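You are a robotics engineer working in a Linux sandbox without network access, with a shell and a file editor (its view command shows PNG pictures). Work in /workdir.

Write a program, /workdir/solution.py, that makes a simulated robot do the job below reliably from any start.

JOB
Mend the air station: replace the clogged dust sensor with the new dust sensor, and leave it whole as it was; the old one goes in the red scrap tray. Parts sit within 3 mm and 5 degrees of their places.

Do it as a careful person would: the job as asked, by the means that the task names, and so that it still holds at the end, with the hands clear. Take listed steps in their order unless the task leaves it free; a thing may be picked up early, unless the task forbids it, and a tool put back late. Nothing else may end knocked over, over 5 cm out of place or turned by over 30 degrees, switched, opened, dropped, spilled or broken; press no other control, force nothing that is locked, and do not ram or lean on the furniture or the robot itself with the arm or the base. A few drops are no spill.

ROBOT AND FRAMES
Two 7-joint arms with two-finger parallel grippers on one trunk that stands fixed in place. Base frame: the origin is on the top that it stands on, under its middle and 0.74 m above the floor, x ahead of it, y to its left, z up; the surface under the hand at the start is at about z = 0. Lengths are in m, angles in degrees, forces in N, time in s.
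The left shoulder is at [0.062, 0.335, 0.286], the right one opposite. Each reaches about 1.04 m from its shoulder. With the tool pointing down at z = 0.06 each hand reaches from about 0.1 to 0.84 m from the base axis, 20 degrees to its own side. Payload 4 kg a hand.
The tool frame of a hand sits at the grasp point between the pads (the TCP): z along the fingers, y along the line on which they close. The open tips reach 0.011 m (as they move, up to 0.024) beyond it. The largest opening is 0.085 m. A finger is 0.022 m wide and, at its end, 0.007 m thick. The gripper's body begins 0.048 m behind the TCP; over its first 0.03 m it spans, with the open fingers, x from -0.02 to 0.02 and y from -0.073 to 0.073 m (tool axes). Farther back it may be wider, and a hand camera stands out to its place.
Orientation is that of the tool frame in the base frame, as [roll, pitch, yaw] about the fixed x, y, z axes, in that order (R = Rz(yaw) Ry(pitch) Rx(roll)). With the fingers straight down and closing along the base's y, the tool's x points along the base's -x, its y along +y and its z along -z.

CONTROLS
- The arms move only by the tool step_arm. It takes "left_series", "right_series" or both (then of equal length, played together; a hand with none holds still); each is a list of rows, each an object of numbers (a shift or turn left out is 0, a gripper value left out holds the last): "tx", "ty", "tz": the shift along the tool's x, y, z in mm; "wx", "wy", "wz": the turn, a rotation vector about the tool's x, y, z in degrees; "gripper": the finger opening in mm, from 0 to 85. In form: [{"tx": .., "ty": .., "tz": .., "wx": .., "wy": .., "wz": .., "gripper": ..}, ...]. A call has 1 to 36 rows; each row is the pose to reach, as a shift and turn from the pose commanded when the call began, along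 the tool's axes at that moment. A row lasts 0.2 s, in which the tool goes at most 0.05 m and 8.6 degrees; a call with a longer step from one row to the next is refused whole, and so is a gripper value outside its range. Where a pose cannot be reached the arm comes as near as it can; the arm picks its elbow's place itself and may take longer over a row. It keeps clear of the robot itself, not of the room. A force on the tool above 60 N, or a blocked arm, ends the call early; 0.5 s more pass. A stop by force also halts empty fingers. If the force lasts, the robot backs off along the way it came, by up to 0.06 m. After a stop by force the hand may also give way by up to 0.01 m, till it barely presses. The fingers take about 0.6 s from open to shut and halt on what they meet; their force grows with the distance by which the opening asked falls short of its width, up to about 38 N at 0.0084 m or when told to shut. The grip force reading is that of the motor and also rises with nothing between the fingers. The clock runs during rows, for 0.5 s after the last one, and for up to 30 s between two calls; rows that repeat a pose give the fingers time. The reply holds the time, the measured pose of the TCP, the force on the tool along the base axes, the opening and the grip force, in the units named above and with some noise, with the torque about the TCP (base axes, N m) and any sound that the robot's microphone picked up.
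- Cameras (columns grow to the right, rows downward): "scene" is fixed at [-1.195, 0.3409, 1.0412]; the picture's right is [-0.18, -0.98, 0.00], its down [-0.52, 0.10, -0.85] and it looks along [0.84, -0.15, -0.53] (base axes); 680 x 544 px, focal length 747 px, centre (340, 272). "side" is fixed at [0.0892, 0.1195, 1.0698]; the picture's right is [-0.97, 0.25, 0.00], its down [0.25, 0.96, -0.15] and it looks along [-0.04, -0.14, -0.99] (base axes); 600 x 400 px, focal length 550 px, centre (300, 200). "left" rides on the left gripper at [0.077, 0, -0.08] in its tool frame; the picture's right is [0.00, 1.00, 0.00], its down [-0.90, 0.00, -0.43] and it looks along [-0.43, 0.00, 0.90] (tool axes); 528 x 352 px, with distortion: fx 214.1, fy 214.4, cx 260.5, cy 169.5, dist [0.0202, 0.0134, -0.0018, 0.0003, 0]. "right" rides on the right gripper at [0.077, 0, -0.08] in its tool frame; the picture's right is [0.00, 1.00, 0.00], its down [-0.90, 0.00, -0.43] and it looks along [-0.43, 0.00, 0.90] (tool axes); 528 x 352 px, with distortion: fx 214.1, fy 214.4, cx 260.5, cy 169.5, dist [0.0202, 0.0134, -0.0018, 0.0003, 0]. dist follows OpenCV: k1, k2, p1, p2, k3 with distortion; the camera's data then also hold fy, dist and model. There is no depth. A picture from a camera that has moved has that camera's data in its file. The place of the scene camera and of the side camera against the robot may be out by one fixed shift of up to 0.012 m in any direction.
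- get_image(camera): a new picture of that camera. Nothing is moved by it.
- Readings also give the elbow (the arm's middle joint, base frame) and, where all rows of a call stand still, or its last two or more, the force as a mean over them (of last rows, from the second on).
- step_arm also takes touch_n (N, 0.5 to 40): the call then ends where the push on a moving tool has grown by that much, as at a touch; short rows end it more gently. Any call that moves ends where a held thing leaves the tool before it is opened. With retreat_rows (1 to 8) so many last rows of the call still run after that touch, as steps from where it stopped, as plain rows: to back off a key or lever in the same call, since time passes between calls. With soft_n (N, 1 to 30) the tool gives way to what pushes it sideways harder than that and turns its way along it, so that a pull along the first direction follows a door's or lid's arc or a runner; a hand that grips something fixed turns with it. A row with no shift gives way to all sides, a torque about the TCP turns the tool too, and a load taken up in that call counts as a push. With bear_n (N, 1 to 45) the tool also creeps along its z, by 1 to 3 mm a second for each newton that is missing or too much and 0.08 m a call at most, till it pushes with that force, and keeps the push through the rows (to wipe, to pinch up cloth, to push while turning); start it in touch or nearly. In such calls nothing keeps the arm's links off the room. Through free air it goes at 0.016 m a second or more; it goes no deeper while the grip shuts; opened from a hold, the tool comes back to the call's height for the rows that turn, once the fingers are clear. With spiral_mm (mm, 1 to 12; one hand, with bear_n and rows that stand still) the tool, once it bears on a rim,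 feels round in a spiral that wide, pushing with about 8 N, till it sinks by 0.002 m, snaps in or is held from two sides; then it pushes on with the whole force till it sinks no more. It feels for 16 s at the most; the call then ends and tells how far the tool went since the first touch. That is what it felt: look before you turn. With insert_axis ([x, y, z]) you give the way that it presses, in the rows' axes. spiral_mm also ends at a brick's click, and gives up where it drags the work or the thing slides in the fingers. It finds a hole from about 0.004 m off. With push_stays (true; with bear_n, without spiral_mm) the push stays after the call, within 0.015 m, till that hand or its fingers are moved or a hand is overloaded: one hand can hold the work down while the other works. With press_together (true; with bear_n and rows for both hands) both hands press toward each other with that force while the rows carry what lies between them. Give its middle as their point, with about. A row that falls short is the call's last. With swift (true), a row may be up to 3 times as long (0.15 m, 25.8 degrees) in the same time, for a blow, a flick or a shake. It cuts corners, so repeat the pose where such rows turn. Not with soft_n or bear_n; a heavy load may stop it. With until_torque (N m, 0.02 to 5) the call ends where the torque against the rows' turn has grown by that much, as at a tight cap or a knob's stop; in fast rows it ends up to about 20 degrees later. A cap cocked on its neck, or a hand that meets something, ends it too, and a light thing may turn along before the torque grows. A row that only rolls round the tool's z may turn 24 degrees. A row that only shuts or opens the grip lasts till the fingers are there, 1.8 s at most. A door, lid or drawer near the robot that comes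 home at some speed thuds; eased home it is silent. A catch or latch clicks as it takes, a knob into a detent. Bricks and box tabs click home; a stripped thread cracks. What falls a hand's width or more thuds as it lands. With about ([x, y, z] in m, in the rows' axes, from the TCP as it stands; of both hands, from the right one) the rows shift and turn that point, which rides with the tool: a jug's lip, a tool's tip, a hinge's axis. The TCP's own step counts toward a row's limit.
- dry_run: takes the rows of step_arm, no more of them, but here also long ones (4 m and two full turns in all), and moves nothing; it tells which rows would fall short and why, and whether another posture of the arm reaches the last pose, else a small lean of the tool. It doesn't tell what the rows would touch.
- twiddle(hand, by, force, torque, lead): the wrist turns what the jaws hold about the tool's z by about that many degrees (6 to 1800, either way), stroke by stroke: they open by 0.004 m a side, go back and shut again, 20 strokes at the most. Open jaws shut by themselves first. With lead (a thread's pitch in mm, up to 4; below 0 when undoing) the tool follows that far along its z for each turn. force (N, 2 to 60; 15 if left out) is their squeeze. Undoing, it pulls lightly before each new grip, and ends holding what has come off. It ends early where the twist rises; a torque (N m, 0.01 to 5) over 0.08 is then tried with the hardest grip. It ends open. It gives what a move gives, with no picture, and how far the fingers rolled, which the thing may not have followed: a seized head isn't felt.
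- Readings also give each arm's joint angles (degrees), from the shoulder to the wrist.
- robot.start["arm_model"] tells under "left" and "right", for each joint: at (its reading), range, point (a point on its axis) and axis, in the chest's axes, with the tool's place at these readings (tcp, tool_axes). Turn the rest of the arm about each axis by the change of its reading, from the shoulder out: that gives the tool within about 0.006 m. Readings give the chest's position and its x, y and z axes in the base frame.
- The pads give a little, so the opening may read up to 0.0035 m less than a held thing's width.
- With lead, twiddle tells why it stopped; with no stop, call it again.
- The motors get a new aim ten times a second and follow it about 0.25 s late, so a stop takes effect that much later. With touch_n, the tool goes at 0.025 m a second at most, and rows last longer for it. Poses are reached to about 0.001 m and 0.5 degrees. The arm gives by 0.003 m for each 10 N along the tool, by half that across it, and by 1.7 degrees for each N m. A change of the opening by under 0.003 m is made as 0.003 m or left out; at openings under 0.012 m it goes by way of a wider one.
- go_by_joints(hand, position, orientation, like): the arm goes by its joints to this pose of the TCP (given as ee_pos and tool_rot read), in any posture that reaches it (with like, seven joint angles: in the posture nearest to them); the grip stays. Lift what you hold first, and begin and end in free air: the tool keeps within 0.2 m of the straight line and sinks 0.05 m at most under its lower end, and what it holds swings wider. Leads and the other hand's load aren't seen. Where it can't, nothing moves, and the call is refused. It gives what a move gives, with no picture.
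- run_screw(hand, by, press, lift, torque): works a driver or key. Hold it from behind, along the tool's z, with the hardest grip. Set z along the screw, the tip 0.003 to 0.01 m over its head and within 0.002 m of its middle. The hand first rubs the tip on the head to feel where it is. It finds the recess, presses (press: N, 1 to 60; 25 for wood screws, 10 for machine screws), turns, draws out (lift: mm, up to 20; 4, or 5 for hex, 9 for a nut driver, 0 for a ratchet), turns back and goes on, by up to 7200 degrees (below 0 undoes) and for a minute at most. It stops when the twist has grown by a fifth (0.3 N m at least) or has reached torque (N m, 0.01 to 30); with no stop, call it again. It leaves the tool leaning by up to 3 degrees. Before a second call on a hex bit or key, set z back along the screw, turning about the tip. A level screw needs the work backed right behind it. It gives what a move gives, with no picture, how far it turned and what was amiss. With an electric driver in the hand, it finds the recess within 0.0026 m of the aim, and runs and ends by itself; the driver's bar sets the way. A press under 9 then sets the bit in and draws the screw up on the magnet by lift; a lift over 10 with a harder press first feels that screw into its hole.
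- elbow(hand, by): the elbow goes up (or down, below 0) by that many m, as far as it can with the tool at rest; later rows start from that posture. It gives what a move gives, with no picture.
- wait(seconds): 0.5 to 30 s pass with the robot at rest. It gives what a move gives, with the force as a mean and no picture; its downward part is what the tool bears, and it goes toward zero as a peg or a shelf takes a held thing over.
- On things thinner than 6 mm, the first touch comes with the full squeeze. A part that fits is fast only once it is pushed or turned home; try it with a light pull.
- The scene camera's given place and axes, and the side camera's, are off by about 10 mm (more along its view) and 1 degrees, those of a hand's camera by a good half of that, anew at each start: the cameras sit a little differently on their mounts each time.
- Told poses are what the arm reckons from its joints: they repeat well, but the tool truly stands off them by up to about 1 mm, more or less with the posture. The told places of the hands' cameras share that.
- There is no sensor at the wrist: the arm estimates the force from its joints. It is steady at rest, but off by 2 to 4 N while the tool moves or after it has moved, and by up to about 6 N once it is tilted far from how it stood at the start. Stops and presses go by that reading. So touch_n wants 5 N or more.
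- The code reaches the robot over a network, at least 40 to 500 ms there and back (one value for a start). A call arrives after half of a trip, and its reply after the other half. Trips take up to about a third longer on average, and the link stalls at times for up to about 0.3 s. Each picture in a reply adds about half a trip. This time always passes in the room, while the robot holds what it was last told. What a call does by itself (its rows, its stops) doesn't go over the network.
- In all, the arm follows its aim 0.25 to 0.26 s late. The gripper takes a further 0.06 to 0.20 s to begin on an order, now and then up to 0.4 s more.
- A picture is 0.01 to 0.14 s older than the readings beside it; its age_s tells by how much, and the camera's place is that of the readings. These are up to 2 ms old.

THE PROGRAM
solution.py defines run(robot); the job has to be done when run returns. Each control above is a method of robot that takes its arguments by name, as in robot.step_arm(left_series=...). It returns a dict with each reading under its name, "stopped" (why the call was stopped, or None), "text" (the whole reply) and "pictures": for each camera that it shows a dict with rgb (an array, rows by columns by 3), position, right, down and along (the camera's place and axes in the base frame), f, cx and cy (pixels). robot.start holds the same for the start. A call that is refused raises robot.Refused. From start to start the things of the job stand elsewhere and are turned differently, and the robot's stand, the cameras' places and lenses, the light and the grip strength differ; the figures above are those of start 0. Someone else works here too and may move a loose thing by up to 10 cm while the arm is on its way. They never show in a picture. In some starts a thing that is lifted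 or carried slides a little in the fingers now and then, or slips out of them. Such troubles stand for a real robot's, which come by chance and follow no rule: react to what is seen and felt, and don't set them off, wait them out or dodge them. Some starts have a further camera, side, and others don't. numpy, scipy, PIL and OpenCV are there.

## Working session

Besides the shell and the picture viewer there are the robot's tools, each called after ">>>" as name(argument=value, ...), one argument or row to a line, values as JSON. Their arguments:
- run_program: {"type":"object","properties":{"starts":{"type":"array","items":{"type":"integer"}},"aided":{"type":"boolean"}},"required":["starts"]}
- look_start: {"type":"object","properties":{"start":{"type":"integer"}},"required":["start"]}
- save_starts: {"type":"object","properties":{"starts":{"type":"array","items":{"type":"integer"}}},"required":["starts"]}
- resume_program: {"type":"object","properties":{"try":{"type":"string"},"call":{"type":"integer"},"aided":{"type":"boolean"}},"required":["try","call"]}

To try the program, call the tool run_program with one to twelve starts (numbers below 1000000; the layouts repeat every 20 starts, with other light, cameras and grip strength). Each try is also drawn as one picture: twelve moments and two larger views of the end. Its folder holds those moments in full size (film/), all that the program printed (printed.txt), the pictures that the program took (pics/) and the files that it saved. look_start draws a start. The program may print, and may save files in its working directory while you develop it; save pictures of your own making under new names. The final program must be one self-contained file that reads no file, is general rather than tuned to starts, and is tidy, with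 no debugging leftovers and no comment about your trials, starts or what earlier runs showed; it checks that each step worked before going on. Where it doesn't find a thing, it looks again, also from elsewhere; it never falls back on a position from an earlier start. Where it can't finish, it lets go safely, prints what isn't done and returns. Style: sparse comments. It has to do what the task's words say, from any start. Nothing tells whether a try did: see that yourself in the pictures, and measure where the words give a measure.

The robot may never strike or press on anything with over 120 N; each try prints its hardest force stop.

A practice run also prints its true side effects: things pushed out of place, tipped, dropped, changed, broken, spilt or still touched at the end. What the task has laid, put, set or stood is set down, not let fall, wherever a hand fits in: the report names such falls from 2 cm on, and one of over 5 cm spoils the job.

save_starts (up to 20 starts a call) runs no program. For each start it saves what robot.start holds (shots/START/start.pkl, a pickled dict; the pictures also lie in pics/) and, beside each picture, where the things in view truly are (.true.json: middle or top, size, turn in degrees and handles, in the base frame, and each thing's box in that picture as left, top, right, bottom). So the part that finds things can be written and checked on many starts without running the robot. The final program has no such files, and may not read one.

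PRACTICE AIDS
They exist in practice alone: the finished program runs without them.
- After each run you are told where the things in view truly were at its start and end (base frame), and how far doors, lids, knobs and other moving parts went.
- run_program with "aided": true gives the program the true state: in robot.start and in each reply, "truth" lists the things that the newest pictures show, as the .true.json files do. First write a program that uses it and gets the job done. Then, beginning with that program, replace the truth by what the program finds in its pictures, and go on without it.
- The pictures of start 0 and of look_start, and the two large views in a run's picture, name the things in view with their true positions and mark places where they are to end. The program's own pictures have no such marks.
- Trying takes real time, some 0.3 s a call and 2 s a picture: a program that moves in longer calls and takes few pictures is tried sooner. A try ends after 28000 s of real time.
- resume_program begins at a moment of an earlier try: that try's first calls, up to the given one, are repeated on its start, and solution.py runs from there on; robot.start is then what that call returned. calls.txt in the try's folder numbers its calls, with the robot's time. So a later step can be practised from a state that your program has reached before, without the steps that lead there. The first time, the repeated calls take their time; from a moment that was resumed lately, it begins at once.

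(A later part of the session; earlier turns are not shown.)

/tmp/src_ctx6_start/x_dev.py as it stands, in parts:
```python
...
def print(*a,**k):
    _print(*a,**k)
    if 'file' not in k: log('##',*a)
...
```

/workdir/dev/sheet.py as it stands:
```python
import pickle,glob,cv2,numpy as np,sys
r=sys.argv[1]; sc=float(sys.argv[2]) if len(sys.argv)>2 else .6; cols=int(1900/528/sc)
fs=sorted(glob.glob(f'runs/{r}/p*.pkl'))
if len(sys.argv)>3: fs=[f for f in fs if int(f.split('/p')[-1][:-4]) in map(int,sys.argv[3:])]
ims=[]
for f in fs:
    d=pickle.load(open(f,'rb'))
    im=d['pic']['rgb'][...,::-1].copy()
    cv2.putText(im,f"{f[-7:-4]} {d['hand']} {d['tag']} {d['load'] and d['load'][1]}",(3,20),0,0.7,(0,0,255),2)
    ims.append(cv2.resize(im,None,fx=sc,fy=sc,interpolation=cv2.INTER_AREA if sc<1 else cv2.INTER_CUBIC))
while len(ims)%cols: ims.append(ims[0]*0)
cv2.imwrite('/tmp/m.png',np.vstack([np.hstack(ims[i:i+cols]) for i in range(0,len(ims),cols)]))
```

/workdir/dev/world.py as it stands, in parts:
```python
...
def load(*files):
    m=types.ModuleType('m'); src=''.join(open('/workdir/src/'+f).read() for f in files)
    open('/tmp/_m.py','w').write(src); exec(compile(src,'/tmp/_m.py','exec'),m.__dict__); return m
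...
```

>>> run_program(
  starts=[312,319,602,605,607,617],
  aided=true,
)

```text
start 312: the program ran to its end; ended at 605 s after 392 calls; force stops 0; side effects: none; picture: runs/029_start312/film.png
truly, at the start (base frame, m): air station base middle [0.193, 0.137, 0.024], turned -180.0 degrees; new dust sensor middle [0.319, 0.032, 0.011], turned -124.0 degrees; air station hood middle [0.193, 0.137, 0.032], turned -180.0 degrees; red scrap tray top [0.257, -0.055, 0.004], turned 28.0 degrees; scrap tray middle [0.257, -0.055, 0.011], turned 28.0 degrees; red plug middle [0.519, 0.493, 0.006], turned 135.0 degrees; green plug middle [0.447, 0.422, 0.006], turned -45.0 degrees; red plug middle [0.55, 0.462, 0.006], turned 135.0 degrees; green plug middle [0.478, 0.391, 0.006], turned -45.0 degrees; yellow plug middle [0.582, 0.429, 0.006], turned 135.0 degrees; blue plug middle [0.511, 0.358, 0.006], turned -45.0 degrees; yellow plug middle [0.613, 0.398, 0.006], turned 135.0 degrees; orange power switch middle [0.576, 0.242, 0.089], slid to 0.0 (shut 0.0, open 0.016); blue plug middle [0.542, 0.327, 0.006], turned -45.0 degrees; green patch lead middle [0.374, 0.317, 0.003]; blue patch lead middle [0.437, 0.253, 0.003]
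truly, at the end (base frame, m): air station base middle [0.193, 0.137, 0.024], turned -180.0 degrees; new dust sensor middle [0.193, 0.138, 0.026], turned -180.0 degrees; air station hood middle [0.193, 0.137, 0.032], turned -179.0 degrees; clogged dust sensor middle [0.257, -0.055, 0.015], turned 148.0 degrees; red scrap tray top [0.257, -0.055, 0.004], turned 28.0 degrees; scrap tray middle [0.257, -0.055, 0.011], turned 28.0 degrees; green patch lead middle [0.374, 0.317, 0.003]; orange power switch middle [0.576, 0.242, 0.089], slid to 0.0 (shut 0.0, open 0.016); red plug middle [0.519, 0.493, 0.006], turned 135.0 degrees; blue patch lead middle [0.437, 0.253, 0.003]; red plug middle [0.55, 0.462, 0.006], turned 135.0 degrees; orange t-shirt middle [-0.238, -0.065, 0.026], its own corners (two of the hem, then the upper outer ends) [[-0.245, -0.047, 0.001], [-0.262, -0.112, 0.001], [-0.272, -0.153, 0.005], [-0.233, 0.034, 0.001]], the middle of its top edge [-0.319, -0.146, 0.001], 24% lying open
truly, parts that move: orange power switch slides from 0 (shut) to 16 (open) mm: 0 at the start, 0 to 0 on the way, 0 at the end
Trouble: injected.
Trouble: injected.
Trouble: the right hand was held up on its way.
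Trouble: the hood left the fingers.
Trouble: injected.
The air station is mended.

start 319: the program ran to its end; ended at 527 s after 301 calls; force stops 0; side effects: none; picture: runs/029_start319/film.png
truly, at the start (base frame, m): air station base middle [0.22, 0.111, 0.024], turned -126.0 degrees; new dust sensor middle [0.135, 0.011, 0.011], turned -101.0 degrees; air station hood middle [0.22, 0.111, 0.032], turned -126.0 degrees; red scrap tray top [0.33, 0.04, 0.004], turned 42.0 degrees; orange power switch middle [0.541, 0.207, 0.089], slid to 0.0 (shut 0.0, open 0.016); scrap tray middle [0.33, 0.04, 0.011], turned 42.0 degrees; green plug middle [0.412, 0.386, 0.006], turned -45.0 degrees; green plug middle [0.443, 0.355, 0.006], turned -45.0 degrees; blue plug middle [0.476, 0.323, 0.006], turned -45.0 degrees; green patch lead middle [0.338, 0.281, 0.003]; red plug middle [0.483, 0.458, 0.006], turned 135.0 degrees; blue plug middle [0.507, 0.292, 0.006], turned -45.0 degrees; red plug middle [0.515, 0.427, 0.006], turned 135.0 degrees; yellow plug middle [0.547, 0.394, 0.006], turned 135.0 degrees; blue patch lead middle [0.402, 0.218, 0.003]; yellow plug middle [0.578, 0.363, 0.006], turned 135.0 degrees
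truly, at the end (base frame, m): air station base middle [0.22, 0.111, 0.024], turned -126.0 degrees; new dust sensor middle [0.22, 0.111, 0.026], turned -126.0 degrees; air station hood middle [0.22, 0.111, 0.032], turned -126.0 degrees; clogged dust sensor middle [0.33, 0.039, 0.015], turned -78.0 degrees; red scrap tray top [0.33, 0.039, 0.004], turned 42.0 degrees; green plug middle [0.412, 0.386, 0.006], turned -45.0 degrees; green patch lead middle [0.338, 0.281, 0.003]; green plug middle [0.443, 0.355, 0.006], turned -45.0 degrees; scrap tray middle [0.33, 0.039, 0.011], turned 42.0 degrees; blue plug middle [0.476, 0.323, 0.006], turned -45.0 degrees; red plug middle [0.483, 0.458, 0.006], turned 135.0 degrees; blue patch lead middle [0.402, 0.218, 0.003]; red plug middle [0.515, 0.427, 0.006], turned 135.0 degrees; orange power switch middle [0.541, 0.207, 0.089], slid to 0.0 (shut 0.0, open 0.016)
truly, parts that move: orange power switch slides from 0 (shut) to 16 (open) mm: 0 at the start, 0 to 0 on the way, 0 at the end
Trouble: injected.
Trouble: injected.
Trouble: injected.
The air station is mended.

start 602: the program ran to its end; ended at 512 s after 295 calls; force stops 0; side effects: none; picture: runs/029_start602/film.png
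truly, at the start (base frame, m): air station base middle [0.255, 0.097, 0.024], turned -137.0 degrees; new dust sensor middle [0.156, -0.061, 0.011], turned -62.0 degrees; air station hood middle [0.255, 0.097, 0.032], turned -137.0 degrees; red scrap tray top [0.303, -0.037, 0.004], turned -135.0 degrees; orange power switch middle [0.576, 0.242, 0.089], slid to 0.0 (shut 0.0, open 0.016); green patch lead middle [0.374, 0.317, 0.003]; green plug middle [0.478, 0.391, 0.006], turned -45.0 degrees; green plug middle [0.447, 0.422, 0.006], turned -45.0 degrees; blue plug middle [0.511, 0.358, 0.006], turned -45.0 degrees; blue patch lead middle [0.437, 0.253, 0.003]; blue plug middle [0.542, 0.327, 0.006], turned -45.0 degrees; red plug middle [0.55, 0.462, 0.006], turned 135.0 degrees; red plug middle [0.519, 0.493, 0.006], turned 135.0 degrees; yellow plug middle [0.582, 0.429, 0.006], turned 135.0 degrees; yellow plug middle [0.613, 0.398, 0.006], turned 135.0 degrees; scrap tray middle [0.303, -0.037, 0.011], turned -135.0 degrees
truly, at the end (base frame, m): air station base middle [0.255, 0.097, 0.024], turned -137.0 degrees; new dust sensor middle [0.255, 0.097, 0.026], turned 44.0 degrees; air station hood middle [0.255, 0.097, 0.032], turned -137.0 degrees; clogged dust sensor middle [0.303, -0.033, 0.021], turned -165.0 degrees; red scrap tray top [0.303, -0.035, 0.004], turned -135.0 degrees; green patch lead middle [0.374, 0.317, 0.003]; blue patch lead middle [0.437, 0.253, 0.003]; green plug middle [0.447, 0.422, 0.006], turned -45.0 degrees; green plug middle [0.478, 0.391, 0.006], turned -45.0 degrees; scrap tray middle [0.303, -0.035, 0.011], turned -135.0 degrees; blue plug middle [0.511, 0.358, 0.006], turned -45.0 degrees; orange power switch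 middle [0.576, 0.242, 0.089], slid to 0.0 (shut 0.0, open 0.016); blue plug middle [0.542, 0.327, 0.006], turned -45.0 degrees; red plug middle [0.519, 0.493, 0.006], turned 135.0 degrees; red plug middle [0.55, 0.462, 0.006], turned 135.0 degrees; yellow plug middle [0.582, 0.429, 0.006], turned 135.0 degrees
truly, parts that move: orange power switch slides from 0 (shut) to 16 (open) mm: 0 at the start, 0 to 0 on the way, 0 at the end
Trouble: injected.
Trouble: injected.
Trouble: injected.
The air station is mended.

start 605: the program ran to its end; ended at 1178 s after 660 calls; force stops 0; side effects: none; picture: runs/029_start605/film.png
truly, at the start (base frame, m): air station base middle [0.209, 0.119, 0.024], turned -163.0 degrees; new dust sensor middle [0.137, -0.061, 0.011], turned -73.0 degrees; air station hood middle [0.209, 0.119, 0.032], turned -163.0 degrees; red scrap tray top [0.303, -0.037, 0.004], turned -135.0 degrees; green plug middle [0.447, 0.422, 0.006], turned -45.0 degrees; green plug middle [0.478, 0.391, 0.006], turned -45.0 degrees; red plug middle [0.519, 0.493, 0.006], turned 135.0 degrees; orange power switch middle [0.576, 0.242, 0.089], slid to 0.0 (shut 0.0, open 0.016); scrap tray middle [0.303, -0.037, 0.011], turned -135.0 degrees; blue plug middle [0.511, 0.358, 0.006], turned -45.0 degrees; red plug middle [0.55, 0.462, 0.006], turned 135.0 degrees; yellow plug middle [0.582, 0.429, 0.006], turned 135.0 degrees; blue plug middle [0.542, 0.327, 0.006], turned -45.0 degrees; green patch lead middle [0.374, 0.317, 0.003]; yellow plug middle [0.613, 0.398, 0.006], turned 135.0 degrees; blue patch lead middle [0.437, 0.253, 0.003]
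truly, at the end (base frame, m): air station base middle [0.209, 0.12, 0.024], turned -163.0 degrees; new dust sensor middle [0.209, 0.12, 0.026], turned 17.0 degrees; clamp bar middle [0.21, 0.119, 0.042], turned -163.0 degrees; air station hood middle [0.152, 0.131, 0.046], turned -150.0 degrees; clogged dust sensor middle [0.304, -0.037, 0.015], turned 165.0 degrees; red scrap tray top [0.303, -0.037, 0.004], turned -135.0 degrees; green patch lead middle [0.374, 0.317, 0.003]; blue patch lead middle [0.437, 0.253, 0.003]; green plug middle [0.447, 0.422, 0.006], turned -45.0 degrees; green plug middle [0.478, 0.391, 0.006], turned -45.0 degrees; blue plug middle [0.511, 0.358, 0.006], turned -45.0 degrees; scrap tray middle [0.303, -0.037, 0.011], turned -135.0 degrees; red plug middle [0.519, 0.493, 0.006], turned 135.0 degrees; red plug middle [0.55, 0.462, 0.006], turned 135.0 degrees; yellow plug middle [0.582, 0.429, 0.006], turned 135.0 degrees; yellow plug middle [0.613, 0.398, 0.006], turned 135.0 degrees
truly, parts that move: orange power switch slides from 0 (shut) to 16 (open) mm: 0 at the start, 0 to 0 on the way, 0 at the end
Trouble: injected.
Trouble: the fingers did not close on the new sensor.
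Trouble: injected.
Trouble: the hood is not to be seen where it was.
Trouble: the hood left the fingers.
Trouble: injected.
Trouble: found no way to take the hood.
Trouble: found no way to take the hood.
Trouble: found no way to take the hood.
Trouble: found no way to take the hood.
Trouble: found no way to take the hood.
Trouble: found no way to take the hood.
Trouble: found no way to take the hood.
Trouble: found no way to take the hood.
Trouble: found no way to take the hood.
Trouble: found no way to take the hood.
Trouble: found no way to take the hood.
Trouble: found no way to take the hood.
Trouble: found no way to take the hood.
Trouble: found no way to take the hood.
Trouble: found no way to take the hood.
Trouble: found no way to take the hood.
Trouble: found no way to take the hood.
Trouble: found no way to take the hood.
Trouble: found no way to take the hood.
Not done: the hood is not snapped on.

start 607: the program ran to its end; ended at 2619 s after 1244 calls; force stops 0; side effects: none; picture: runs/029_start607/film.png
truly, at the start (base frame, m): air station base middle [0.272, 0.11, 0.024], turned -139.0 degrees; new dust sensor middle [0.223, -0.042, 0.011], turned -48.0 degrees; air station hood middle [0.272, 0.11, 0.032], turned -139.0 degrees; red scrap tray top [0.341, 0.018, 0.004], turned 125.0 degrees; orange power switch middle [0.576, 0.242, 0.089], slid to 0.0 (shut 0.0, open 0.016); scrap tray middle [0.341, 0.018, 0.011], turned 125.0 degrees; green plug middle [0.478, 0.391, 0.006], turned -45.0 degrees; green plug middle [0.447, 0.422, 0.006], turned -45.0 degrees; blue plug middle [0.511, 0.358, 0.006], turned -45.0 degrees; green patch lead middle [0.374, 0.317, 0.003]; blue plug middle [0.542, 0.327, 0.006], turned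 -45.0 degrees; blue patch lead middle [0.437, 0.253, 0.003]; red plug middle [0.55, 0.462, 0.006], turned 135.0 degrees; red plug middle [0.519, 0.493, 0.006], turned 135.0 degrees; yellow plug middle [0.582, 0.429, 0.006], turned 135.0 degrees; yellow plug middle [0.613, 0.398, 0.006], turned 135.0 degrees
truly, at the end (base frame, m): air station base middle [0.272, 0.11, 0.024], turned -139.0 degrees; new dust sensor middle [0.272, 0.111, 0.026], turned -139.0 degrees; clamp bar middle [0.272, 0.11, 0.042], turned -139.0 degrees; air station hood middle [0.193, -0.056, 0.029], turned 141.0 degrees; clogged dust sensor middle [0.344, 0.017, 0.015], turned -143.0 degrees; red scrap tray top [0.342, 0.018, 0.004], turned 126.0 degrees; scrap tray middle [0.342, 0.018, 0.011], turned 126.0 degrees; blue patch lead middle [0.437, 0.253, 0.003]; green patch lead middle [0.374, 0.317, 0.003]; yellow plug middle [0.582, 0.429, 0.006], turned 135.0 degrees; patch chart middle [0.78, 0.161, 0.187], turned -135.0 degrees; red plug middle [0.55, 0.462, 0.006], turned 135.0 degrees; red plug middle [0.519, 0.493, 0.006], turned 135.0 degrees; orange t-shirt middle [-0.238, -0.065, 0.026], its own corners (two of the hem, then the upper outer ends) [[-0.245, -0.047, 0.001], [-0.262, -0.112, 0.001], [-0.272, -0.153, 0.005], [-0.233, 0.034, 0.001]], the middle of its top edge [-0.319, -0.146, 0.001], 24% lying open
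truly, parts that move: orange power switch slides from 0 (shut) to 16 (open) mm: 0 at the start, 0 to 0 on the way, 0 at the end
Trouble: injected.
Trouble: injected.
Trouble: the new sensor left the fingers.
Trouble: the new sensor left the fingers.
Trouble: the hood is not to be seen where it was.
Trouble: the hood is not to be seen where it was.
Trouble: the hood is not to be seen where it was.
Trouble: the hood left the fingers.
Trouble: the hood left the fingers.
Trouble: the hood is not to be seen where it was.
Trouble: injected.
Not done: the hood is not snapped on.

start 617: the program ran to its end; ended at 864 s after 477 calls; force stops 0; side effects: none; picture: runs/029_start617/film.png
truly, at the start (base frame, m): air station base middle [0.185, 0.116, 0.024], turned -111.0 degrees; new dust sensor middle [0.143, -0.057, 0.011], turned -155.0 degrees; air station hood middle [0.185, 0.116, 0.032], turned -111.0 degrees; red scrap tray top [0.308, 0.03, 0.004], turned 3.0 degrees; red plug middle [0.483, 0.458, 0.006], turned 135.0 degrees; green plug middle [0.412, 0.386, 0.006], turned -45.0 degrees; red plug middle [0.515, 0.427, 0.006], turned 135.0 degrees; green plug middle [0.443, 0.355, 0.006], turned -45.0 degrees; yellow plug middle [0.547, 0.394, 0.006], turned 135.0 degrees; blue plug middle [0.476, 0.323, 0.006], turned -45.0 degrees; yellow plug middle [0.578, 0.363, 0.006], turned 135.0 degrees; scrap tray middle [0.308, 0.03, 0.011], turned 3.0 degrees; blue plug middle [0.507, 0.292, 0.006], turned -45.0 degrees; orange power switch middle [0.541, 0.207, 0.089], slid to 0.0 (shut 0.0, open 0.016); green patch lead middle [0.338, 0.281, 0.003]; blue patch lead middle [0.402, 0.218, 0.003]
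truly, at the end (base frame, m): air station base middle [0.185, 0.116, 0.024], turned -110.0 degrees; new dust sensor middle [0.186, 0.116, 0.026], turned -110.0 degrees; air station hood middle [0.185, 0.116, 0.032], turned 69.0 degrees; clogged dust sensor middle [0.308, 0.03, 0.015], turned 3.0 degrees; red scrap tray top [0.309, 0.03, 0.004], turned 3.0 degrees; scrap tray middle [0.309, 0.03, 0.011], turned 3.0 degrees; green plug middle [0.443, 0.355, 0.006], turned -45.0 degrees; green plug middle [0.412, 0.386, 0.006], turned -45.0 degrees; green patch lead middle [0.338, 0.281, 0.003]; blue plug middle [0.476, 0.323, 0.006], turned -45.0 degrees; blue patch lead middle [0.402, 0.218, 0.003]; blue plug middle [0.507, 0.292, 0.006], turned -45.0 degrees; red plug middle [0.515, 0.427, 0.006], turned 135.0 degrees; red plug middle [0.483, 0.458, 0.006], turned 135.0 degrees; yellow plug middle [0.547, 0.394, 0.006], turned 135.0 degrees; yellow plug middle [0.578, 0.363, 0.006], turned 135.0 degrees
truly, parts that move: orange power switch slides from 0 (shut) to 16 (open) mm: 0 at the start, 0 to 0 on the way, 0 at the end
Trouble: injected.
Trouble: injected.
Trouble: the fingers met something above the clamp bar.
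Trouble: the fingers met something above the clamp bar.
Trouble: injected.
The air station is mended.
```

```bash
cd /workdir; grep -A75 "DROP ('hood'" runs/029_start605/log.txt | grep -v "^find\|elbow" | cut -c1-170 | head -90
```

```text
## DROP ('hood', None) [0.261 0.097 0.08 ]
## Trouble: injected.
settle hood None [0.2627 0.0507 0.028 ] 89 2 -0.0005
  p9 c68 r recover<run | hood s0.81 v1.00 c1.00 x4 |hood [-0.4  0.7 -0.5] 0.1 t90 u0.6 CHANGE 5.4s 
transfer bar None 1.8 ('right', 0.016, 0)
  p10 c76 r reach | base s0.99 v0.73 c0.79 x0 |bar [-0.5 -0.5 -0. ] 0.4 t0 u0.6  
  p11 c78 r reach | base s0.93 v0.72 c0.82 x0 |bar [-0.6 -0.4 -0. ] 0.4 t0 u0.6  
  p12 c85 r hover | bar s0.91 v1.00 c0.95 x1 |bar [-1.1 -0.1 -0.6] -0.4 t0 u0.5  
  p13 c87 r hover | bar s0.94 v1.00 c0.96 x0 |bar [-0.5 -0.  -0.6] -0.3 t1 u0.5  
set down bar -0.0005
  p14 c92 r confirm<let_go | bar s1.00 v1.00 c0.93 x0 |bar [ 0.  -0.4  0. ] -0.2 t0 u0.5  
transfer old tray 0.1 ('right', 0.034, 0)
  p15 c95 r reach | base s0.98 v0.74 c0.78 x0 |old [-0.6 -0.7  0. ] -0.5 t0 u0.5  
  p16 c97 r reach | base s0.96 v0.80 c0.84 x0 |old [-0.6 -0.6  0. ] -0.5 t0 u0.5  
  p17 c105 r hover | old s0.63 v1.00 c0.94 x1; tray s1.00 v0.89 c0.45 x2 |tray [-1.4  0.1  0. ] -0.1 t0 |old [-2.   0.2 -1.3] -0.2 t0 u0.5  
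  p18 c107 r hover | old s0.55 v1.00 c0.91 x0 |old [-1.2 -0.2 -1.1] -0.1 t2 u0.5  
set down old 0.0029
  p19 c112 r confirm<let_go | tray s1.00 v0.82 c0.88 x1 |old [-1.6  0.2  0. ] -0.1 t0 u0.5  
confirm old 0.69 1.0 1.0 [-0.9  0.2 -2.3 -0.1  2.6 -0. ]
transfer new base 0.7 ('right', 0.034, 8)
  p20 c119 r reach | new s1.00 v1.00 c1.00 x1 |new [-0.3 -0.5  0. ] -0.3 t0 u0.4  
  p21 c121 r reach | new s1.00 v1.00 c0.88 x1 |new [-0.4 -0.5  0. ] -0.3 t0 u0.4  
## Trouble: the fingers did not close on the new sensor.
  p22 c127 r recover<run | new s1.00 v0.91 c0.77 x1 |new [-0.  -0.2  0. ] 0.9 t0 u0.4 CHANGE  
transfer new base 2.3 ('left', 0.034, 8)
  p23 c135 l calibrate | base s0.99 v0.92 c0.93 x4 |base [-0.6 -0.4 -0. ] -0.2 t0 u1.7  
  p24 c139 l calibrate | base s0.89 v0.99 c0.73 x1 |base [-0.9 -0.9 -0. ] -0.2 t0 u1.4  
  p25 c142 l calibrate | base s0.98 v0.98 c0.86 x2 |base [-0.2 -0.7 -0. ] -0.2 t0 u1.0  
  p26 c152 l reach | new s1.00 v1.00 c1.00 x3 |new [ 0.3 -0.   0. ] 0.7 t0 u0.8  
  p27 c154 l reach | new s1.00 v1.00 c0.95 x1 |new [0.2 0.  0. ] 0.6 t0 u0.8  
  p28 c164 l hover | new s0.99 v1.00 c0.97 x3; base s0.98 v0.69 c0.73 x0 |base [-0.1 -0.7 -0. ] -0.2 t0 |new [-0.1 -0.1 -0.1] -0.3 t1 u0.7  
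  p29 c166 l hover | new s0.96 v1.00 c0.92 x3; base s0.88 v0.58 c0.74 x1 |base [-0.3 -0.8 -0. ] -0.2 t0 |new [-0.1 -1.1 -0.7] 0.2 t0 u0.7  
  p30 c170 l look_at_load<seat<put | new s0.99 v0.85 c0.80 x0 |new [-0.7 -0.5 -0.6] -0.3 t0 u0.7  
seat new 0 0 [-0.3  0.4 -0.6] [-0.   0.4 -0.1] -0.2 1.3 True
  p31 c173 l confirm<let_go | base s0.93 v0.79 c0.94 x0 |new [-0.2 -0.8  0. ] -0.2 t0 u0.7  
confirm new 1.0 0.88 0.92 [ 0.3  0.4 -0.2 -0.3  0.5  0.1]
transfer bar base 0.7 ('right', 0.016, 0)
  p32 c186 r reach | bar s1.00 v1.00 c0.96 x1 |bar [-0.2 -0.8  0. ] -0.1 t0 u0.4  
  p33 c188 r reach | bar s1.00 v1.00 c0.96 x1 |bar [ 0.  -0.8  0. ] -0.1 t0 u0.4  
## DROP ('bar', 'base') [0.175 0.138 0.061]
## Trouble: injected.
settle bar None [0.1582 0.1891 0.0053] 0 0 0.0003
  p34 c199 r recover<run | bar s1.00 v1.00 c1.00 x0 |bar [0.1 0.1 0. ] 0.4 t0 u0.4 CHANGE  
transfer bar base 0.8 ('right', 0.016, 0)
  p35 c203 r reach | bar s1.00 v1.00 c0.97 x0 |bar [0.2 0.2 0. ] 0.3 t0 u0.4  
  p36 c205 r reach | bar s1.00 v1.00 c0.95 x0 |bar [0.3 0.1 0. ] 0.4 t0 u0.4  
  p37 c212 r hover | bar s0.93 v1.00 c0.90 x1; base s0.96 v0.62 c0.69 x1 |base [-0.5 -0.7 -0. ] -0.4 t0 |bar [-0.7 -0.6 -0.5] -0.2 t0 u0.4  
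  p38 c214 r hover | bar s0.89 v1.00 c0.96 x0; base s0.93 v0.49 c0.77 x1 |base [-0.5 -0.6 -0. ] -0.4 t0 |bar [-0.8 -0.4 -0.6] -0.2 t0 u0.4  
  p39 c218 r look_at_load<seat<put | bar s0.94 v0.91 c0.95 x1 |bar [-0.2 -0.1  0.1] -0.2 t0 u0.4  
seat bar 0 0 [0.4 0.3 0.1] [-0.2 -0.3  0.2] -0.1 0.8 True
  p40 c221 r confirm<let_go | base s0.98 v0.67 c0.75 x0 |bar [-0.2 -0.5 -0. ] -0.4 t0 u0.4  
confirm bar 0.96 0.91 0.97 [ 0.7  0.3  0.5 -0.2 -0.8  0.1]
transfer hood None 28.4 ('right', 0.04, 90)
  p41 c224 r reach | hood s0.65 v0.88 c1.00 x6 |hood [-0.8  0.3 -0.5] 0.1 t90 u0.4  
  p42 c226 r reach | hood s0.64 v1.00 c1.00 x12 |hood [-1.4  0.3 -0.5] 0.0 t90 u0.4  
  p43 c235 r hover | hood s0.60 v1.00 c1.00 x3 |hood [-0.3 -0.2 -0.3] -0.6 t42 u0.4  
  p44 c237 r hover | hood s0.70 v1.00 c0.96 x0 |hood [-0.2  0.2  0.5] 0.0 t42 u0.4  
set down hood 0.0006
  p45 c242 r confirm<let_go |  |hood [-10.   16.6  15.3] -4.5 t90 u0.4 2.3s 
settle hood None [ 0.3528 -0.1944  0.0504] 91 1 -0.0001
  p46 c246 r search<advance | hood s0.74 v0.88 c0.74 x4 |hood [ 2.4  1.4 21.5] -19.0 t90 u0.4 CHANGE  
transfer hood None 10.6 ('right', 0.057, 70)
settle hood None [ 0.3488 -0.1954  0.0289] 89 1 0.0004
  p47 c253 r reach | hood s0.93 v1.00 c1.00 x5 |hood [-1.1  0.4 -0.5] 0.1 t90 u0.4 CHANGE  
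transfer hood None 33.9 ('left', 0.04, 90)
--
## DROP ('hood', 'base') [0.168 0.091 0.08 ]
## Trouble: injected.
settle hood None [0.1511 0.1315 0.0461] 41 41 0.0261
  p94 c520 l recover<run | hood s0.76 v0.93 c1.00 x0 |hood [ 0.1 -0.5  0.1] 0.9 t41 u0.4 CHANGE 5.9s 
transfer hood None 100.0 None
drag hood [-0.0125      0.02165064 -0.        ] ('right', 0.01020408163265306)
settle hood None [0.1507 0.1318 0.0462] 41 41 0.0262
  p95 c530 r reach | hood s0.95 v1.00 c0.94 x0 |hood [-0.3 -0.2  0.2] 0.6 t41 u0.3 5.8s 
settle hood None [0.1509 0.132  0.0466] 41 41 0.0266
  p96 c532 r reach | hood s0.93 v0.83 c0.89 x0 |hood [-0.1 -0.   0.6] 0.6 t41 u0.3 5.4s 
settle hood None [0.1512 0.1319 0.0465] 41 41 0.0265
  p97 c540 r confirm<drag | hood s0.93 v1.00 c0.92 x0 |hood [ 0.2 -0.1  0.5] -0.2 t41 u0.3 CHANGE 6.1s 
transfer hood None 100.0 None
drag hood [-0.0125      0.02165064 -0.        ] ('right', 0.01020408163265306)
settle hood None [0.1509 0.132  0.0459] 41 41 0.0259
  p98 c543 r reach | hood s0.95 v1.00 c0.95 x0 |hood [-0.1 -0.  -0.1] -0.2 t41 u0.3 5.3s 
settle hood None [0.1512 0.1319 0.0463] 41 41 0.0263
  p99 c545 r reach | hood s0.90 v0.85 c0.89 x0 |hood [ 0.2 -0.1  0.3] -0.3 t41 u0.3 4.7s 
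settle hood None [0.1514 0.1319 0.0462] 41 41 0.0262
  p100 c553 r confirm<drag | hood s0.91 v1.00 c0.92 x0 |hood [ 0.4 -0.1  0.2] -0.1 t41 u0.3 CHANGE 6.3s 
transfer hood None 100.0 None
drag hood [-0.0125      0.02165064 -0.        ] ('right', 0.01020408163265306)
settle hood None [0.151  0.1314 0.0463] 41 41 0.0263
  p101 c556 r reach | hood s0.95 v1.00 c0.94 x0 |hood [-0.  -0.6  0.3] -0.1 t41 u0.3 5.7s 
```

```bash
cd /workdir; grep -A200 "DROP ('hood'" runs/029_start607/log.txt | grep -v "^find\|elbow" | cut -c1-150 | head -110
```

```text
## DROP ('hood', None) [ 0.313 -0.059  0.07 ]
## Trouble: injected.
settle hood None [ 0.3003 -0.0986  0.0285] 89 1 0.0
  p9 c71 r recover<run | hood s0.99 v1.00 c1.00 x2 |hood [-0.7 -0.7 -0.5] -0.3 t90 u0.6 CHANGE  
transfer bar None 1.3 ('right', 0.016, 0)
  p10 c78 r reach | base s1.00 v0.73 c0.86 x0 |bar [-0.9 -1.5 -0. ] -0.2 t0 u0.6  
  p11 c80 r reach | base s0.99 v0.72 c0.87 x0 |bar [-0.9 -1.4 -0. ] -0.1 t0 u0.6  
  p12 c87 r hover | bar s0.91 v0.88 c0.91 x6 |bar [-0.9 -2.  -1. ] -0.2 t0 u0.5  
  p13 c89 r hover | bar s0.92 v1.00 c0.87 x0 |bar [-1.2 -2.1  0. ] -0.2 t1 u0.5  
set down bar -0.0003
  p14 c94 r confirm<let_go | bar s1.00 v1.00 c0.95 x0 |bar [-0.3 -1.3 -0. ] -0.2 t0 u0.5  
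transfer old tray 0.0 ('right', 0.034, 0)
  p15 c97 r reach | base s1.00 v0.75 c0.81 x1 |old [-1.3 -1.4  0. ] -0.1 t0 u0.5  
  p16 c99 r reach | base s0.94 v0.80 c0.94 x2 |old [-1.1 -1.1  0. ] -0.1 t0 u0.5  
  p17 c106 r hover | old s0.84 v1.00 c0.95 x1; tray s1.00 v1.00 c0.87 x0 |tray [-1.7 -1.1  0. ] 0.3 t0 |old [-2.1 -1.4 -1.3] -0.0 t0 u0.5  
  p18 c108 r hover | old s0.63 v1.00 c0.94 x1 |old [-1.5 -1.4 -0.9] -0.5 t1 u0.5  
set down old 0.0036
  p19 c113 r confirm<let_go | tray s0.67 v0.86 c0.95 x1 |old [-1.4 -1.4  0. ] -1.1 t0 u0.5  
confirm old 0.72 1.0 1.0 [ 0.1 -0.  -0.7 -0.7  0.7  0.7]
transfer new base 0.3 ('right', 0.034, 0)
  p20 c118 r reach | new s0.99 v1.00 c1.00 x1 |new [-1. -1.  0.] 0.3 t0 u0.4  
  p21 c120 r reach | new s1.00 v1.00 c0.86 x2 |new [-0.8 -1.1  0. ] 0.3 t0 u0.4  
## DROP ('new', 'base') [0.231 0.026 0.064]
## Trouble: injected.
settle new None [0.2332 0.0246 0.017 ] 25 25 0.006
  p22 c132 r recover<run | new s0.97 v1.00 c0.98 x0 |new [-0.8 -1.4 -0. ] -0.6 t25 u0.4 CHANGE 4.3s 
transfer new None 1.3 ('right', 0.044, 20)
settle new None [0.2331 0.0248 0.0161] 24 24 0.0051
  p23 c136 r reach | new s1.00 v1.00 c0.92 x0 |new [-0.9 -1.2 -0.9] -0.5 t25 u0.4 4.2s 
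settle new None [0.2326 0.0246 0.0158] 25 25 0.0048
  p24 c138 r reach | new s1.00 v1.00 c1.00 x0 |new [-1.4 -1.4 -1.2] -0.5 t25 u0.4 4.2s 
  p25 c145 r hover | new s0.99 v1.00 c0.91 x1 |new [-0.9 -1.6  0.7] -0.7 t1 u0.4  
  p26 c147 r hover | new s0.99 v1.00 c0.90 x0 |new [-0.9 -1.4  0.6] -0.6 t0 u0.4  
set down new 0.0002
  p27 c152 r confirm<let_go | new s1.00 v1.00 c0.88 x1 |new [-1.2 -1.1  0. ] -0.8 t0 u0.4  
transfer new base 0.3 ('right', 0.034, 0)
  p28 c158 r reach | new s0.95 v1.00 c1.00 x2 |new [-0.7 -1.5  0. ] -0.6 t0 u0.4  
  p29 c160 r reach | new s1.00 v1.00 c0.84 x2 |new [-0.6 -1.6  0. ] -0.7 t0 u0.4  
## Trouble: the new sensor left the fingers.
settle new None [0.1859 0.0633 0.0109] 1 1 -0.0001
  p30 c170 r recover<run | new s0.94 v0.97 c1.00 x1 |new [-1.2 -1.6  0. ] -0.6 t0 u0.4 CHANGE  
transfer new base 0.2 ('right', 0.034, 0)
  p31 c173 r reach | new s1.00 v1.00 c1.00 x1 |new [-1.1 -1.6  0. ] -0.6 t0 u0.4  
  p32 c175 r reach | new s1.00 v0.96 c0.76 x2 |new [-1.4 -1.7  0. ] -0.5 t0 u0.4  
## Trouble: the new sensor left the fingers.
settle new None [0.1842 0.0488 0.0106] 1 1 -0.0004
  p33 c182 r recover<run | new s0.90 v1.00 c1.00 x1 |new [-0.8 -2.1  0. ] 0.5 t0 u0.4 CHANGE  
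transfer new base 0.1 ('right', 0.034, 0)
  p34 c186 r reach | new s1.00 v1.00 c1.00 x1 |new [-0.6 -1.8  0. ] 0.5 t0 u0.4  
  p35 c189 r reach | new s1.00 v1.00 c0.77 x2 |new [-0.8 -1.8  0. ] 0.4 t0 u0.4  
  p36 c196 r hover | new s0.87 v1.00 c0.93 x3; base s0.99 v0.73 c0.72 x0 |base [-1.2 -1.2 -0. ] -0.0 t0 |new [-1.7 -1.6 -0.7] -0.6 t0 u0.4  
  p37 c198 r hover | new s0.87 v1.00 c0.94 x1; base s0.90 v0.51 c0.90 x2 |base [-1.2 -1.  -0. ] -0.0 t0 |new [-0.9 -1.7 -0.1] -0.1 t1 u0.4  
  p38 c202 r look_at_load<seat<put | new s0.88 v0.88 c0.86 x0 |new [-1.7 -1.9 -0.1] -0.2 t0 u0.4  
seat new 0 0 [ 0.3 -0.4 -0.1] [-0.1 -0.5 -0.1] -0.3 0.2 True
  p39 c205 r confirm<let_go | base s0.93 v0.77 c0.90 x0 |new [-1.3 -1.8  0. ] -0.1 t0 u0.4  
confirm new 1.0 0.88 0.92 [ 0.  -0.3 -0.1  0.1 -0.6  0.2]
transfer bar base 0.7 ('right', 0.016, 0)
  p40 c208 r reach | bar s1.00 v1.00 c0.95 x0 |bar [-0.4 -1.2 -0. ] -0.1 t0 u0.4  
  p41 c210 r reach | bar s1.00 v1.00 c0.93 x0 |bar [-0.5 -1.2 -0. ] -0.1 t0 u0.4  
  p42 c217 r hover | bar s0.93 v1.00 c0.91 x0; base s1.00 v0.63 c0.77 x0 |base [-1.2 -1.  -0. ] 0.0 t0 |bar [-1.3 -1.4 -0.2] -0.3 t0 u0.4  
  p43 c219 r hover | bar s0.89 v1.00 c0.90 x1; base s0.99 v0.49 c0.88 x1 |base [-1.2 -0.8 -0. ] -0.0 t0 |bar [-1.4 -1.7 -0.7] 0.3 t1 u0.4  
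  p44 c223 r look_at_load<seat<put | bar s0.94 v0.90 c0.90 x0 |bar [-1.  -0.9  0.2] 0.3 t0 u0.4  
seat bar 0 0 [ 0.1 -0.2  0.2] [-0.2 -0.1  0.3] -0.2 1.8 True
  p45 c226 r confirm<let_go | base s0.99 v0.69 c0.78 x0 |bar [-1.2 -1.  -0. ] 0.1 t0 u0.4  
confirm bar 0.96 1.0 0.97 [ 0.4 -0.1  0.8  0.4 -0.4  0.3]
transfer hood None 28.2 ('right', 0.04, 90)
  p46 c230 r reach |  |hood [-0.7 -1.2 -0.5] -0.0 t90 u0.4  
## Trouble: the hood is not to be seen where it was.
  p47 c232 r recover<run |  |hood [-0.7 -1.2 -0.5] -0.0 t90 u0.4  {'hood'}
settle hood None [ 0.2991 -0.0987  0.0277] 90 2 -0.0008
  p48 c235 r search<advance | hood s0.98 v1.00 c1.00 x5 |hood [-1.5 -0.7 -0.5] -0.0 t90 u0.4  
transfer hood None 28.5 ('right', 0.04, 90)
  p49 c243 r reach | hood s0.92 v1.00 c1.00 x2 |hood [-1.  -0.8 -0.5] -0.1 t90 u0.3  
  p50 c245 r reach | hood s0.95 v1.00 c1.00 x3 |hood [-0.9 -1.  -0.5] -0.0 t90 u0.3  
  p51 c255 r hover | hood s0.89 v1.00 c0.92 x0 |hood [ 0.1 -0.1  0.4] -0.6 t42 u0.3  
  p52 c257 r hover | hood s0.86 v1.00 c0.92 x0 |hood [-0.2 -0.5  0.4] 0.4 t42 u0.3  
set down hood 0.0003
  p53 c262 r confirm<let_go |  |hood [15.9  7.2 15.3] 3.5 t90 u0.3 1.0s 
settle hood None [ 0.1635 -0.0486  0.0294] 91 1 0.0009
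  p54 c269 r search<advance | hood s0.83 v1.00 c0.88 x9 |hood [-0.7 -0.6 -0.5] 0.0 t90 u0.3 CHANGE  
transfer hood None 29.7 ('right', 0.04, 90)
  p55 c273 r reach |  |hood [-0.7 -0.6 -0.5] 0.0 t90 u0.3  
## Trouble: the hood is not to be seen where it was.
  p56 c275 r recover<run |  |hood [-0.7 -0.6 -0.5] 0.0 t90 u0.3  {'hood'}
settle hood None [ 0.162  -0.049   0.0286] 91 2 0.0001
  p57 c279 r search<advance | hood s0.77 v1.00 c1.00 x5 |hood [-1.9 -1.2 -0.5] 0.1 t90 u0.3  
transfer hood None 31.7 ('left', 0.04, 90)
  p58 c286 l calibrate | base s0.99 v0.79 c0.96 x0 |base [-0.9 -0.7 -0. ] 0.2 t0 u1.6  
  p59 c294 l calibrate | base s0.84 v0.70 c0.58 x4; hood s0.92 v0.69 c1.00 x1 |base [-0.6 -0.8 -0. ] 0.1 t0 u1.1 CHANGE  
  p60 c299 l calibrate | base s1.00 v0.77 c0.76 x2 |base [-0.9  0.1 -0. ] 0.0 t0 u0.9  
transfer hood None 27.9 ('left', 0.04, 90)
  p61 c309 l reach |  |hood [-2.2  0.4 -0.5] -0.4 t90 u0.9  
## Trouble: the hood is not to be seen where it was.
  p62 c311 l recover<run |  |hood [-2.2  0.4 -0.5] -0.4 t90 u0.9  {'hood'}
settle hood None [ 0.1638 -0.0476  0.0284] 90 0 -0.0001
  p63 c316 l search<advance | hood s1.00 v1.00 c1.00 x0 |hood [-0.2  0.3 -0.5] -0.5 t90 u0.8  
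transfer hood None 28.6 ('left', 0.04, 90)
  p64 c322 l reach | hood s1.00 v1.00 c1.00 x0 |hood [-0.4  0.5 -0.5] -0.4 t90 u0.7  
  p65 c324 l reach | hood s0.97 v1.00 c1.00 x5 |hood [-0.5  0.6 -0.5] -0.5 t90 u0.7  
  p66 c334 l hover | hood s0.76 v1.00 c0.92 x1 |hood [-1.5  1.6 -0.8] -0.2 t42 u0.6  
  p67 c336 l hover | hood s0.81 v1.00 c0.92 x0 |hood [-1.   1.1  0. ] -0.2 t42 u0.6  
set down hood -0.0005
  p68 c341 l confirm<let_go |  |hood [16.1 -0.4 15.3] 4.0 t90 u0.6  
settle hood None [ 0.1643 -0.0396  0.0276] 91 2 -0.0009
  p69 c345 l search<advance | hood s1.00 v1.00 c1.00 x6 |hood [ 0.1  0.2 -0.5] 0.2 t90 u0.6 CHANGE  
transfer hood None 28.7 ('left', 0.04, 90)
  p70 c349 l reach | hood s1.00 v1.00 c1.00 x2 |hood [-0.1  0.1 -0.5] 0.2 t90 u0.6  
  p71 c352 l reach | hood s1.00 v1.00 c1.00 x3 |hood [-0.2  0.3 -0.5] 0.3 t90 u0.6  
  p72 c360 l hover | hood s0.62 v0.81 c0.89 x3 |hood [-0.1 -0.3  0.7] 2.6 t42 u0.6  
  p73 c362 l hover | hood s0.77 v0.90 c0.92 x15 |hood [-2.3  0.6  1.2] -0.3 t46 u0.6  
```

```bash
cd /workdir; python dev/sheet.py 029_start607 0.7 48 49 50 51 52 53 54 64 65 67 68 69; sed -n 245,263p runs/029_start607/trace.txt | cut -c1-200; python - <<'E'
import pickle
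for n in (50,52,53,54,67,68):
    d=pickle.load(open(f'/workdir/runs/029_start607/p{n}.pkl','rb'))
    print(n,[t for t in d['truth'] if 'hood' in t['name']])
E
```

```text
245 image right
246 458.9 straight<reach<transfer<advance right 1 [0.2946, -0.0973, 0.0905] [-179.9, 20.1, 168.2] F [1.4, 0.2, 1.1] op 0.0559 0.0 oF [1.0, -0.4, 0.0] 
247 462.2 feel<reach<transfer<advance right 12 [0.2944, -0.0974, 0.0564] [179.7, 19.9, 167.5] F [-0.7, -1.8, 1.4] op 0.0559 0.1 oF [1.0, -0.4, -0.1] 
248 464.2 fingers<close_on<transfer<advance<run right 1 [0.2945, -0.0977, 0.0565] [179.8, 19.9, 167.7] F [-0.2, -1.8, 1.2] op 0.0397 27.4 oF [1.0, -0.4, 0.0] 
249 465.9 straight<rise<lift<put right 4 [0.2949, -0.0979, 0.0644] [179.8, 19.9, 167.7] F [1.4, 0.8, -1.7] op 0.0397 27.2 oF [1.0, -0.3, -0.1] 
250 467.7 straight<rise<lift<put right 5 [0.2945, -0.0978, 0.0996] [179.8, 19.9, 167.7] F [0.4, 0.1, -0.6] op 0.0397 28.1 oF [0.9, -0.4, 0.0] 
251 470.1 travel<_dropping<go<watch_from right 6 [0.2399, -0.1097, 0.1029] [-153.4, 8.7, 159.2] F [1.3, -0.5, 0.1] op 0.0397 27.9 oF [1.0, -0.3, -0.1] 
252 471.6 travel<_dropping<go<watch_from<hover right None [0.2398, -0.1099, 0.103] [-153.6, 8.7, 159.1] F [0.6, -0.5, -0.6] op 0.0397 27.6 oF [0.9, -0.3, -0.1] ['right hand out of reach, approached as
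253 473.7 travel<_dropping<go<watch_from right 6 [0.1944, -0.1187, 0.1061] [-132.2, 0.0, 147.3] F [2.5, -2.3, -1.8] op 0.0397 27.2 oF [1.0, -0.3, 0.1] 
254 474.9 travel<_dropping<go<watch_from<hover right None [0.1944, -0.1186, 0.1063] [-132.3, 0.0, 147.3] F [2.5, -2.2, -1.7] op 0.0397 27.4 oF [0.9, -0.4, 0.0] ['right hand out of reach, approached as
255 image right
256 477.7 travel<_dropping<go<hover right 6 [0.1941, -0.0245, 0.1053] [-131.8, -0.3, 147.4] F [0.2, -3.8, -0.7] op 0.0397 27.7 oF [1.0, -0.4, -0.1] 
257 image right
258 481.1 feel<set_down<put<advance right 9 [0.1943, -0.0251, 0.0793] [-131.8, -0.3, 147.4] F [0.8, -2.7, -0.2] op 0.0397 26.9 oF [1.0, -0.4, -0.1] 
259 486.1 feel<set_down<put<advance right 30 [0.1942, -0.0246, 0.063] [-131.3, 0.0, 147.4] F [0.8, -1.3, 0.6] op 0.0397 27.8 oF [1.0, -0.3, 0.0] ["stopped in row 21 (right hand): the force on the tool
260 487.4 fingers<let_go<put<advance<run right 1 [0.1942, -0.0247, 0.063] [-132.0, 0.0, 147.4] F [1.4, -1.7, -0.4] op 0.0505 0.0 oF [1.0, -0.3, -0.1] 
261 489.2 straight<let_go<put<advance right 5 [0.2118, 0.003, 0.0933] [-132.1, -0.1, 147.4] F [2.0, -3.1, -1.5] op 0.0505 0.0 oF [1.0, -0.3, 0.0] 
262 image right
263 493.4 travel<_dropping<go<watch_from right 9 [0.1944, -0.0084, 0.1153] [-142.6, 0.3, 116.2] F [-0.1, 0.1, -0.8] op 0.0505 0.1 oF [1.0, -0.3, 0.0] 
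50 [{'name': 'air station hood', 'centre': [0.301, -0.098, 0.029], 'size': [0.101, 0.057, 0.04], 'yaw': 168.0, 'tilt': 90, 'foot_top_z': [0.0, 0.057]}]
52 [{'name': 'air station hood', 'centre': [0.18, -0.04, 0.086], 'size': [0.101, 0.057, 0.04], 'yaw': 132.0, 'tilt': 42, 'foot_top_z': [0.042, 0.131]}]
53 [{'name': 'air station hood', 'centre': [0.164, -0.048, 0.029], 'size': [0.101, 0.057, 0.04], 'yaw': 129.0, 'tilt': 90, 'foot_top_z': [0.0, 0.057]}]
54 [{'name': 'air station hood', 'centre': [0.164, -0.048, 0.029], 'size': [0.101, 0.057, 0.04], 'yaw': 129.0, 'tilt': 90, 'foot_top_z': [0.0, 0.057]}]
67 [{'name': 'air station hood', 'centre': [0.181, -0.041, 0.087], 'size': [0.101, 0.057, 0.04], 'yaw': 93.0, 'tilt': 42, 'foot_top_z': [0.043, 0.131]}]
68 [{'name': 'air station hood', 'centre': [0.164, -0.04, 0.029], 'size': [0.101, 0.057, 0.04], 'yaw': 89.0, 'tilt': 90, 'foot_top_z': [0.0, 0.057]}]
```

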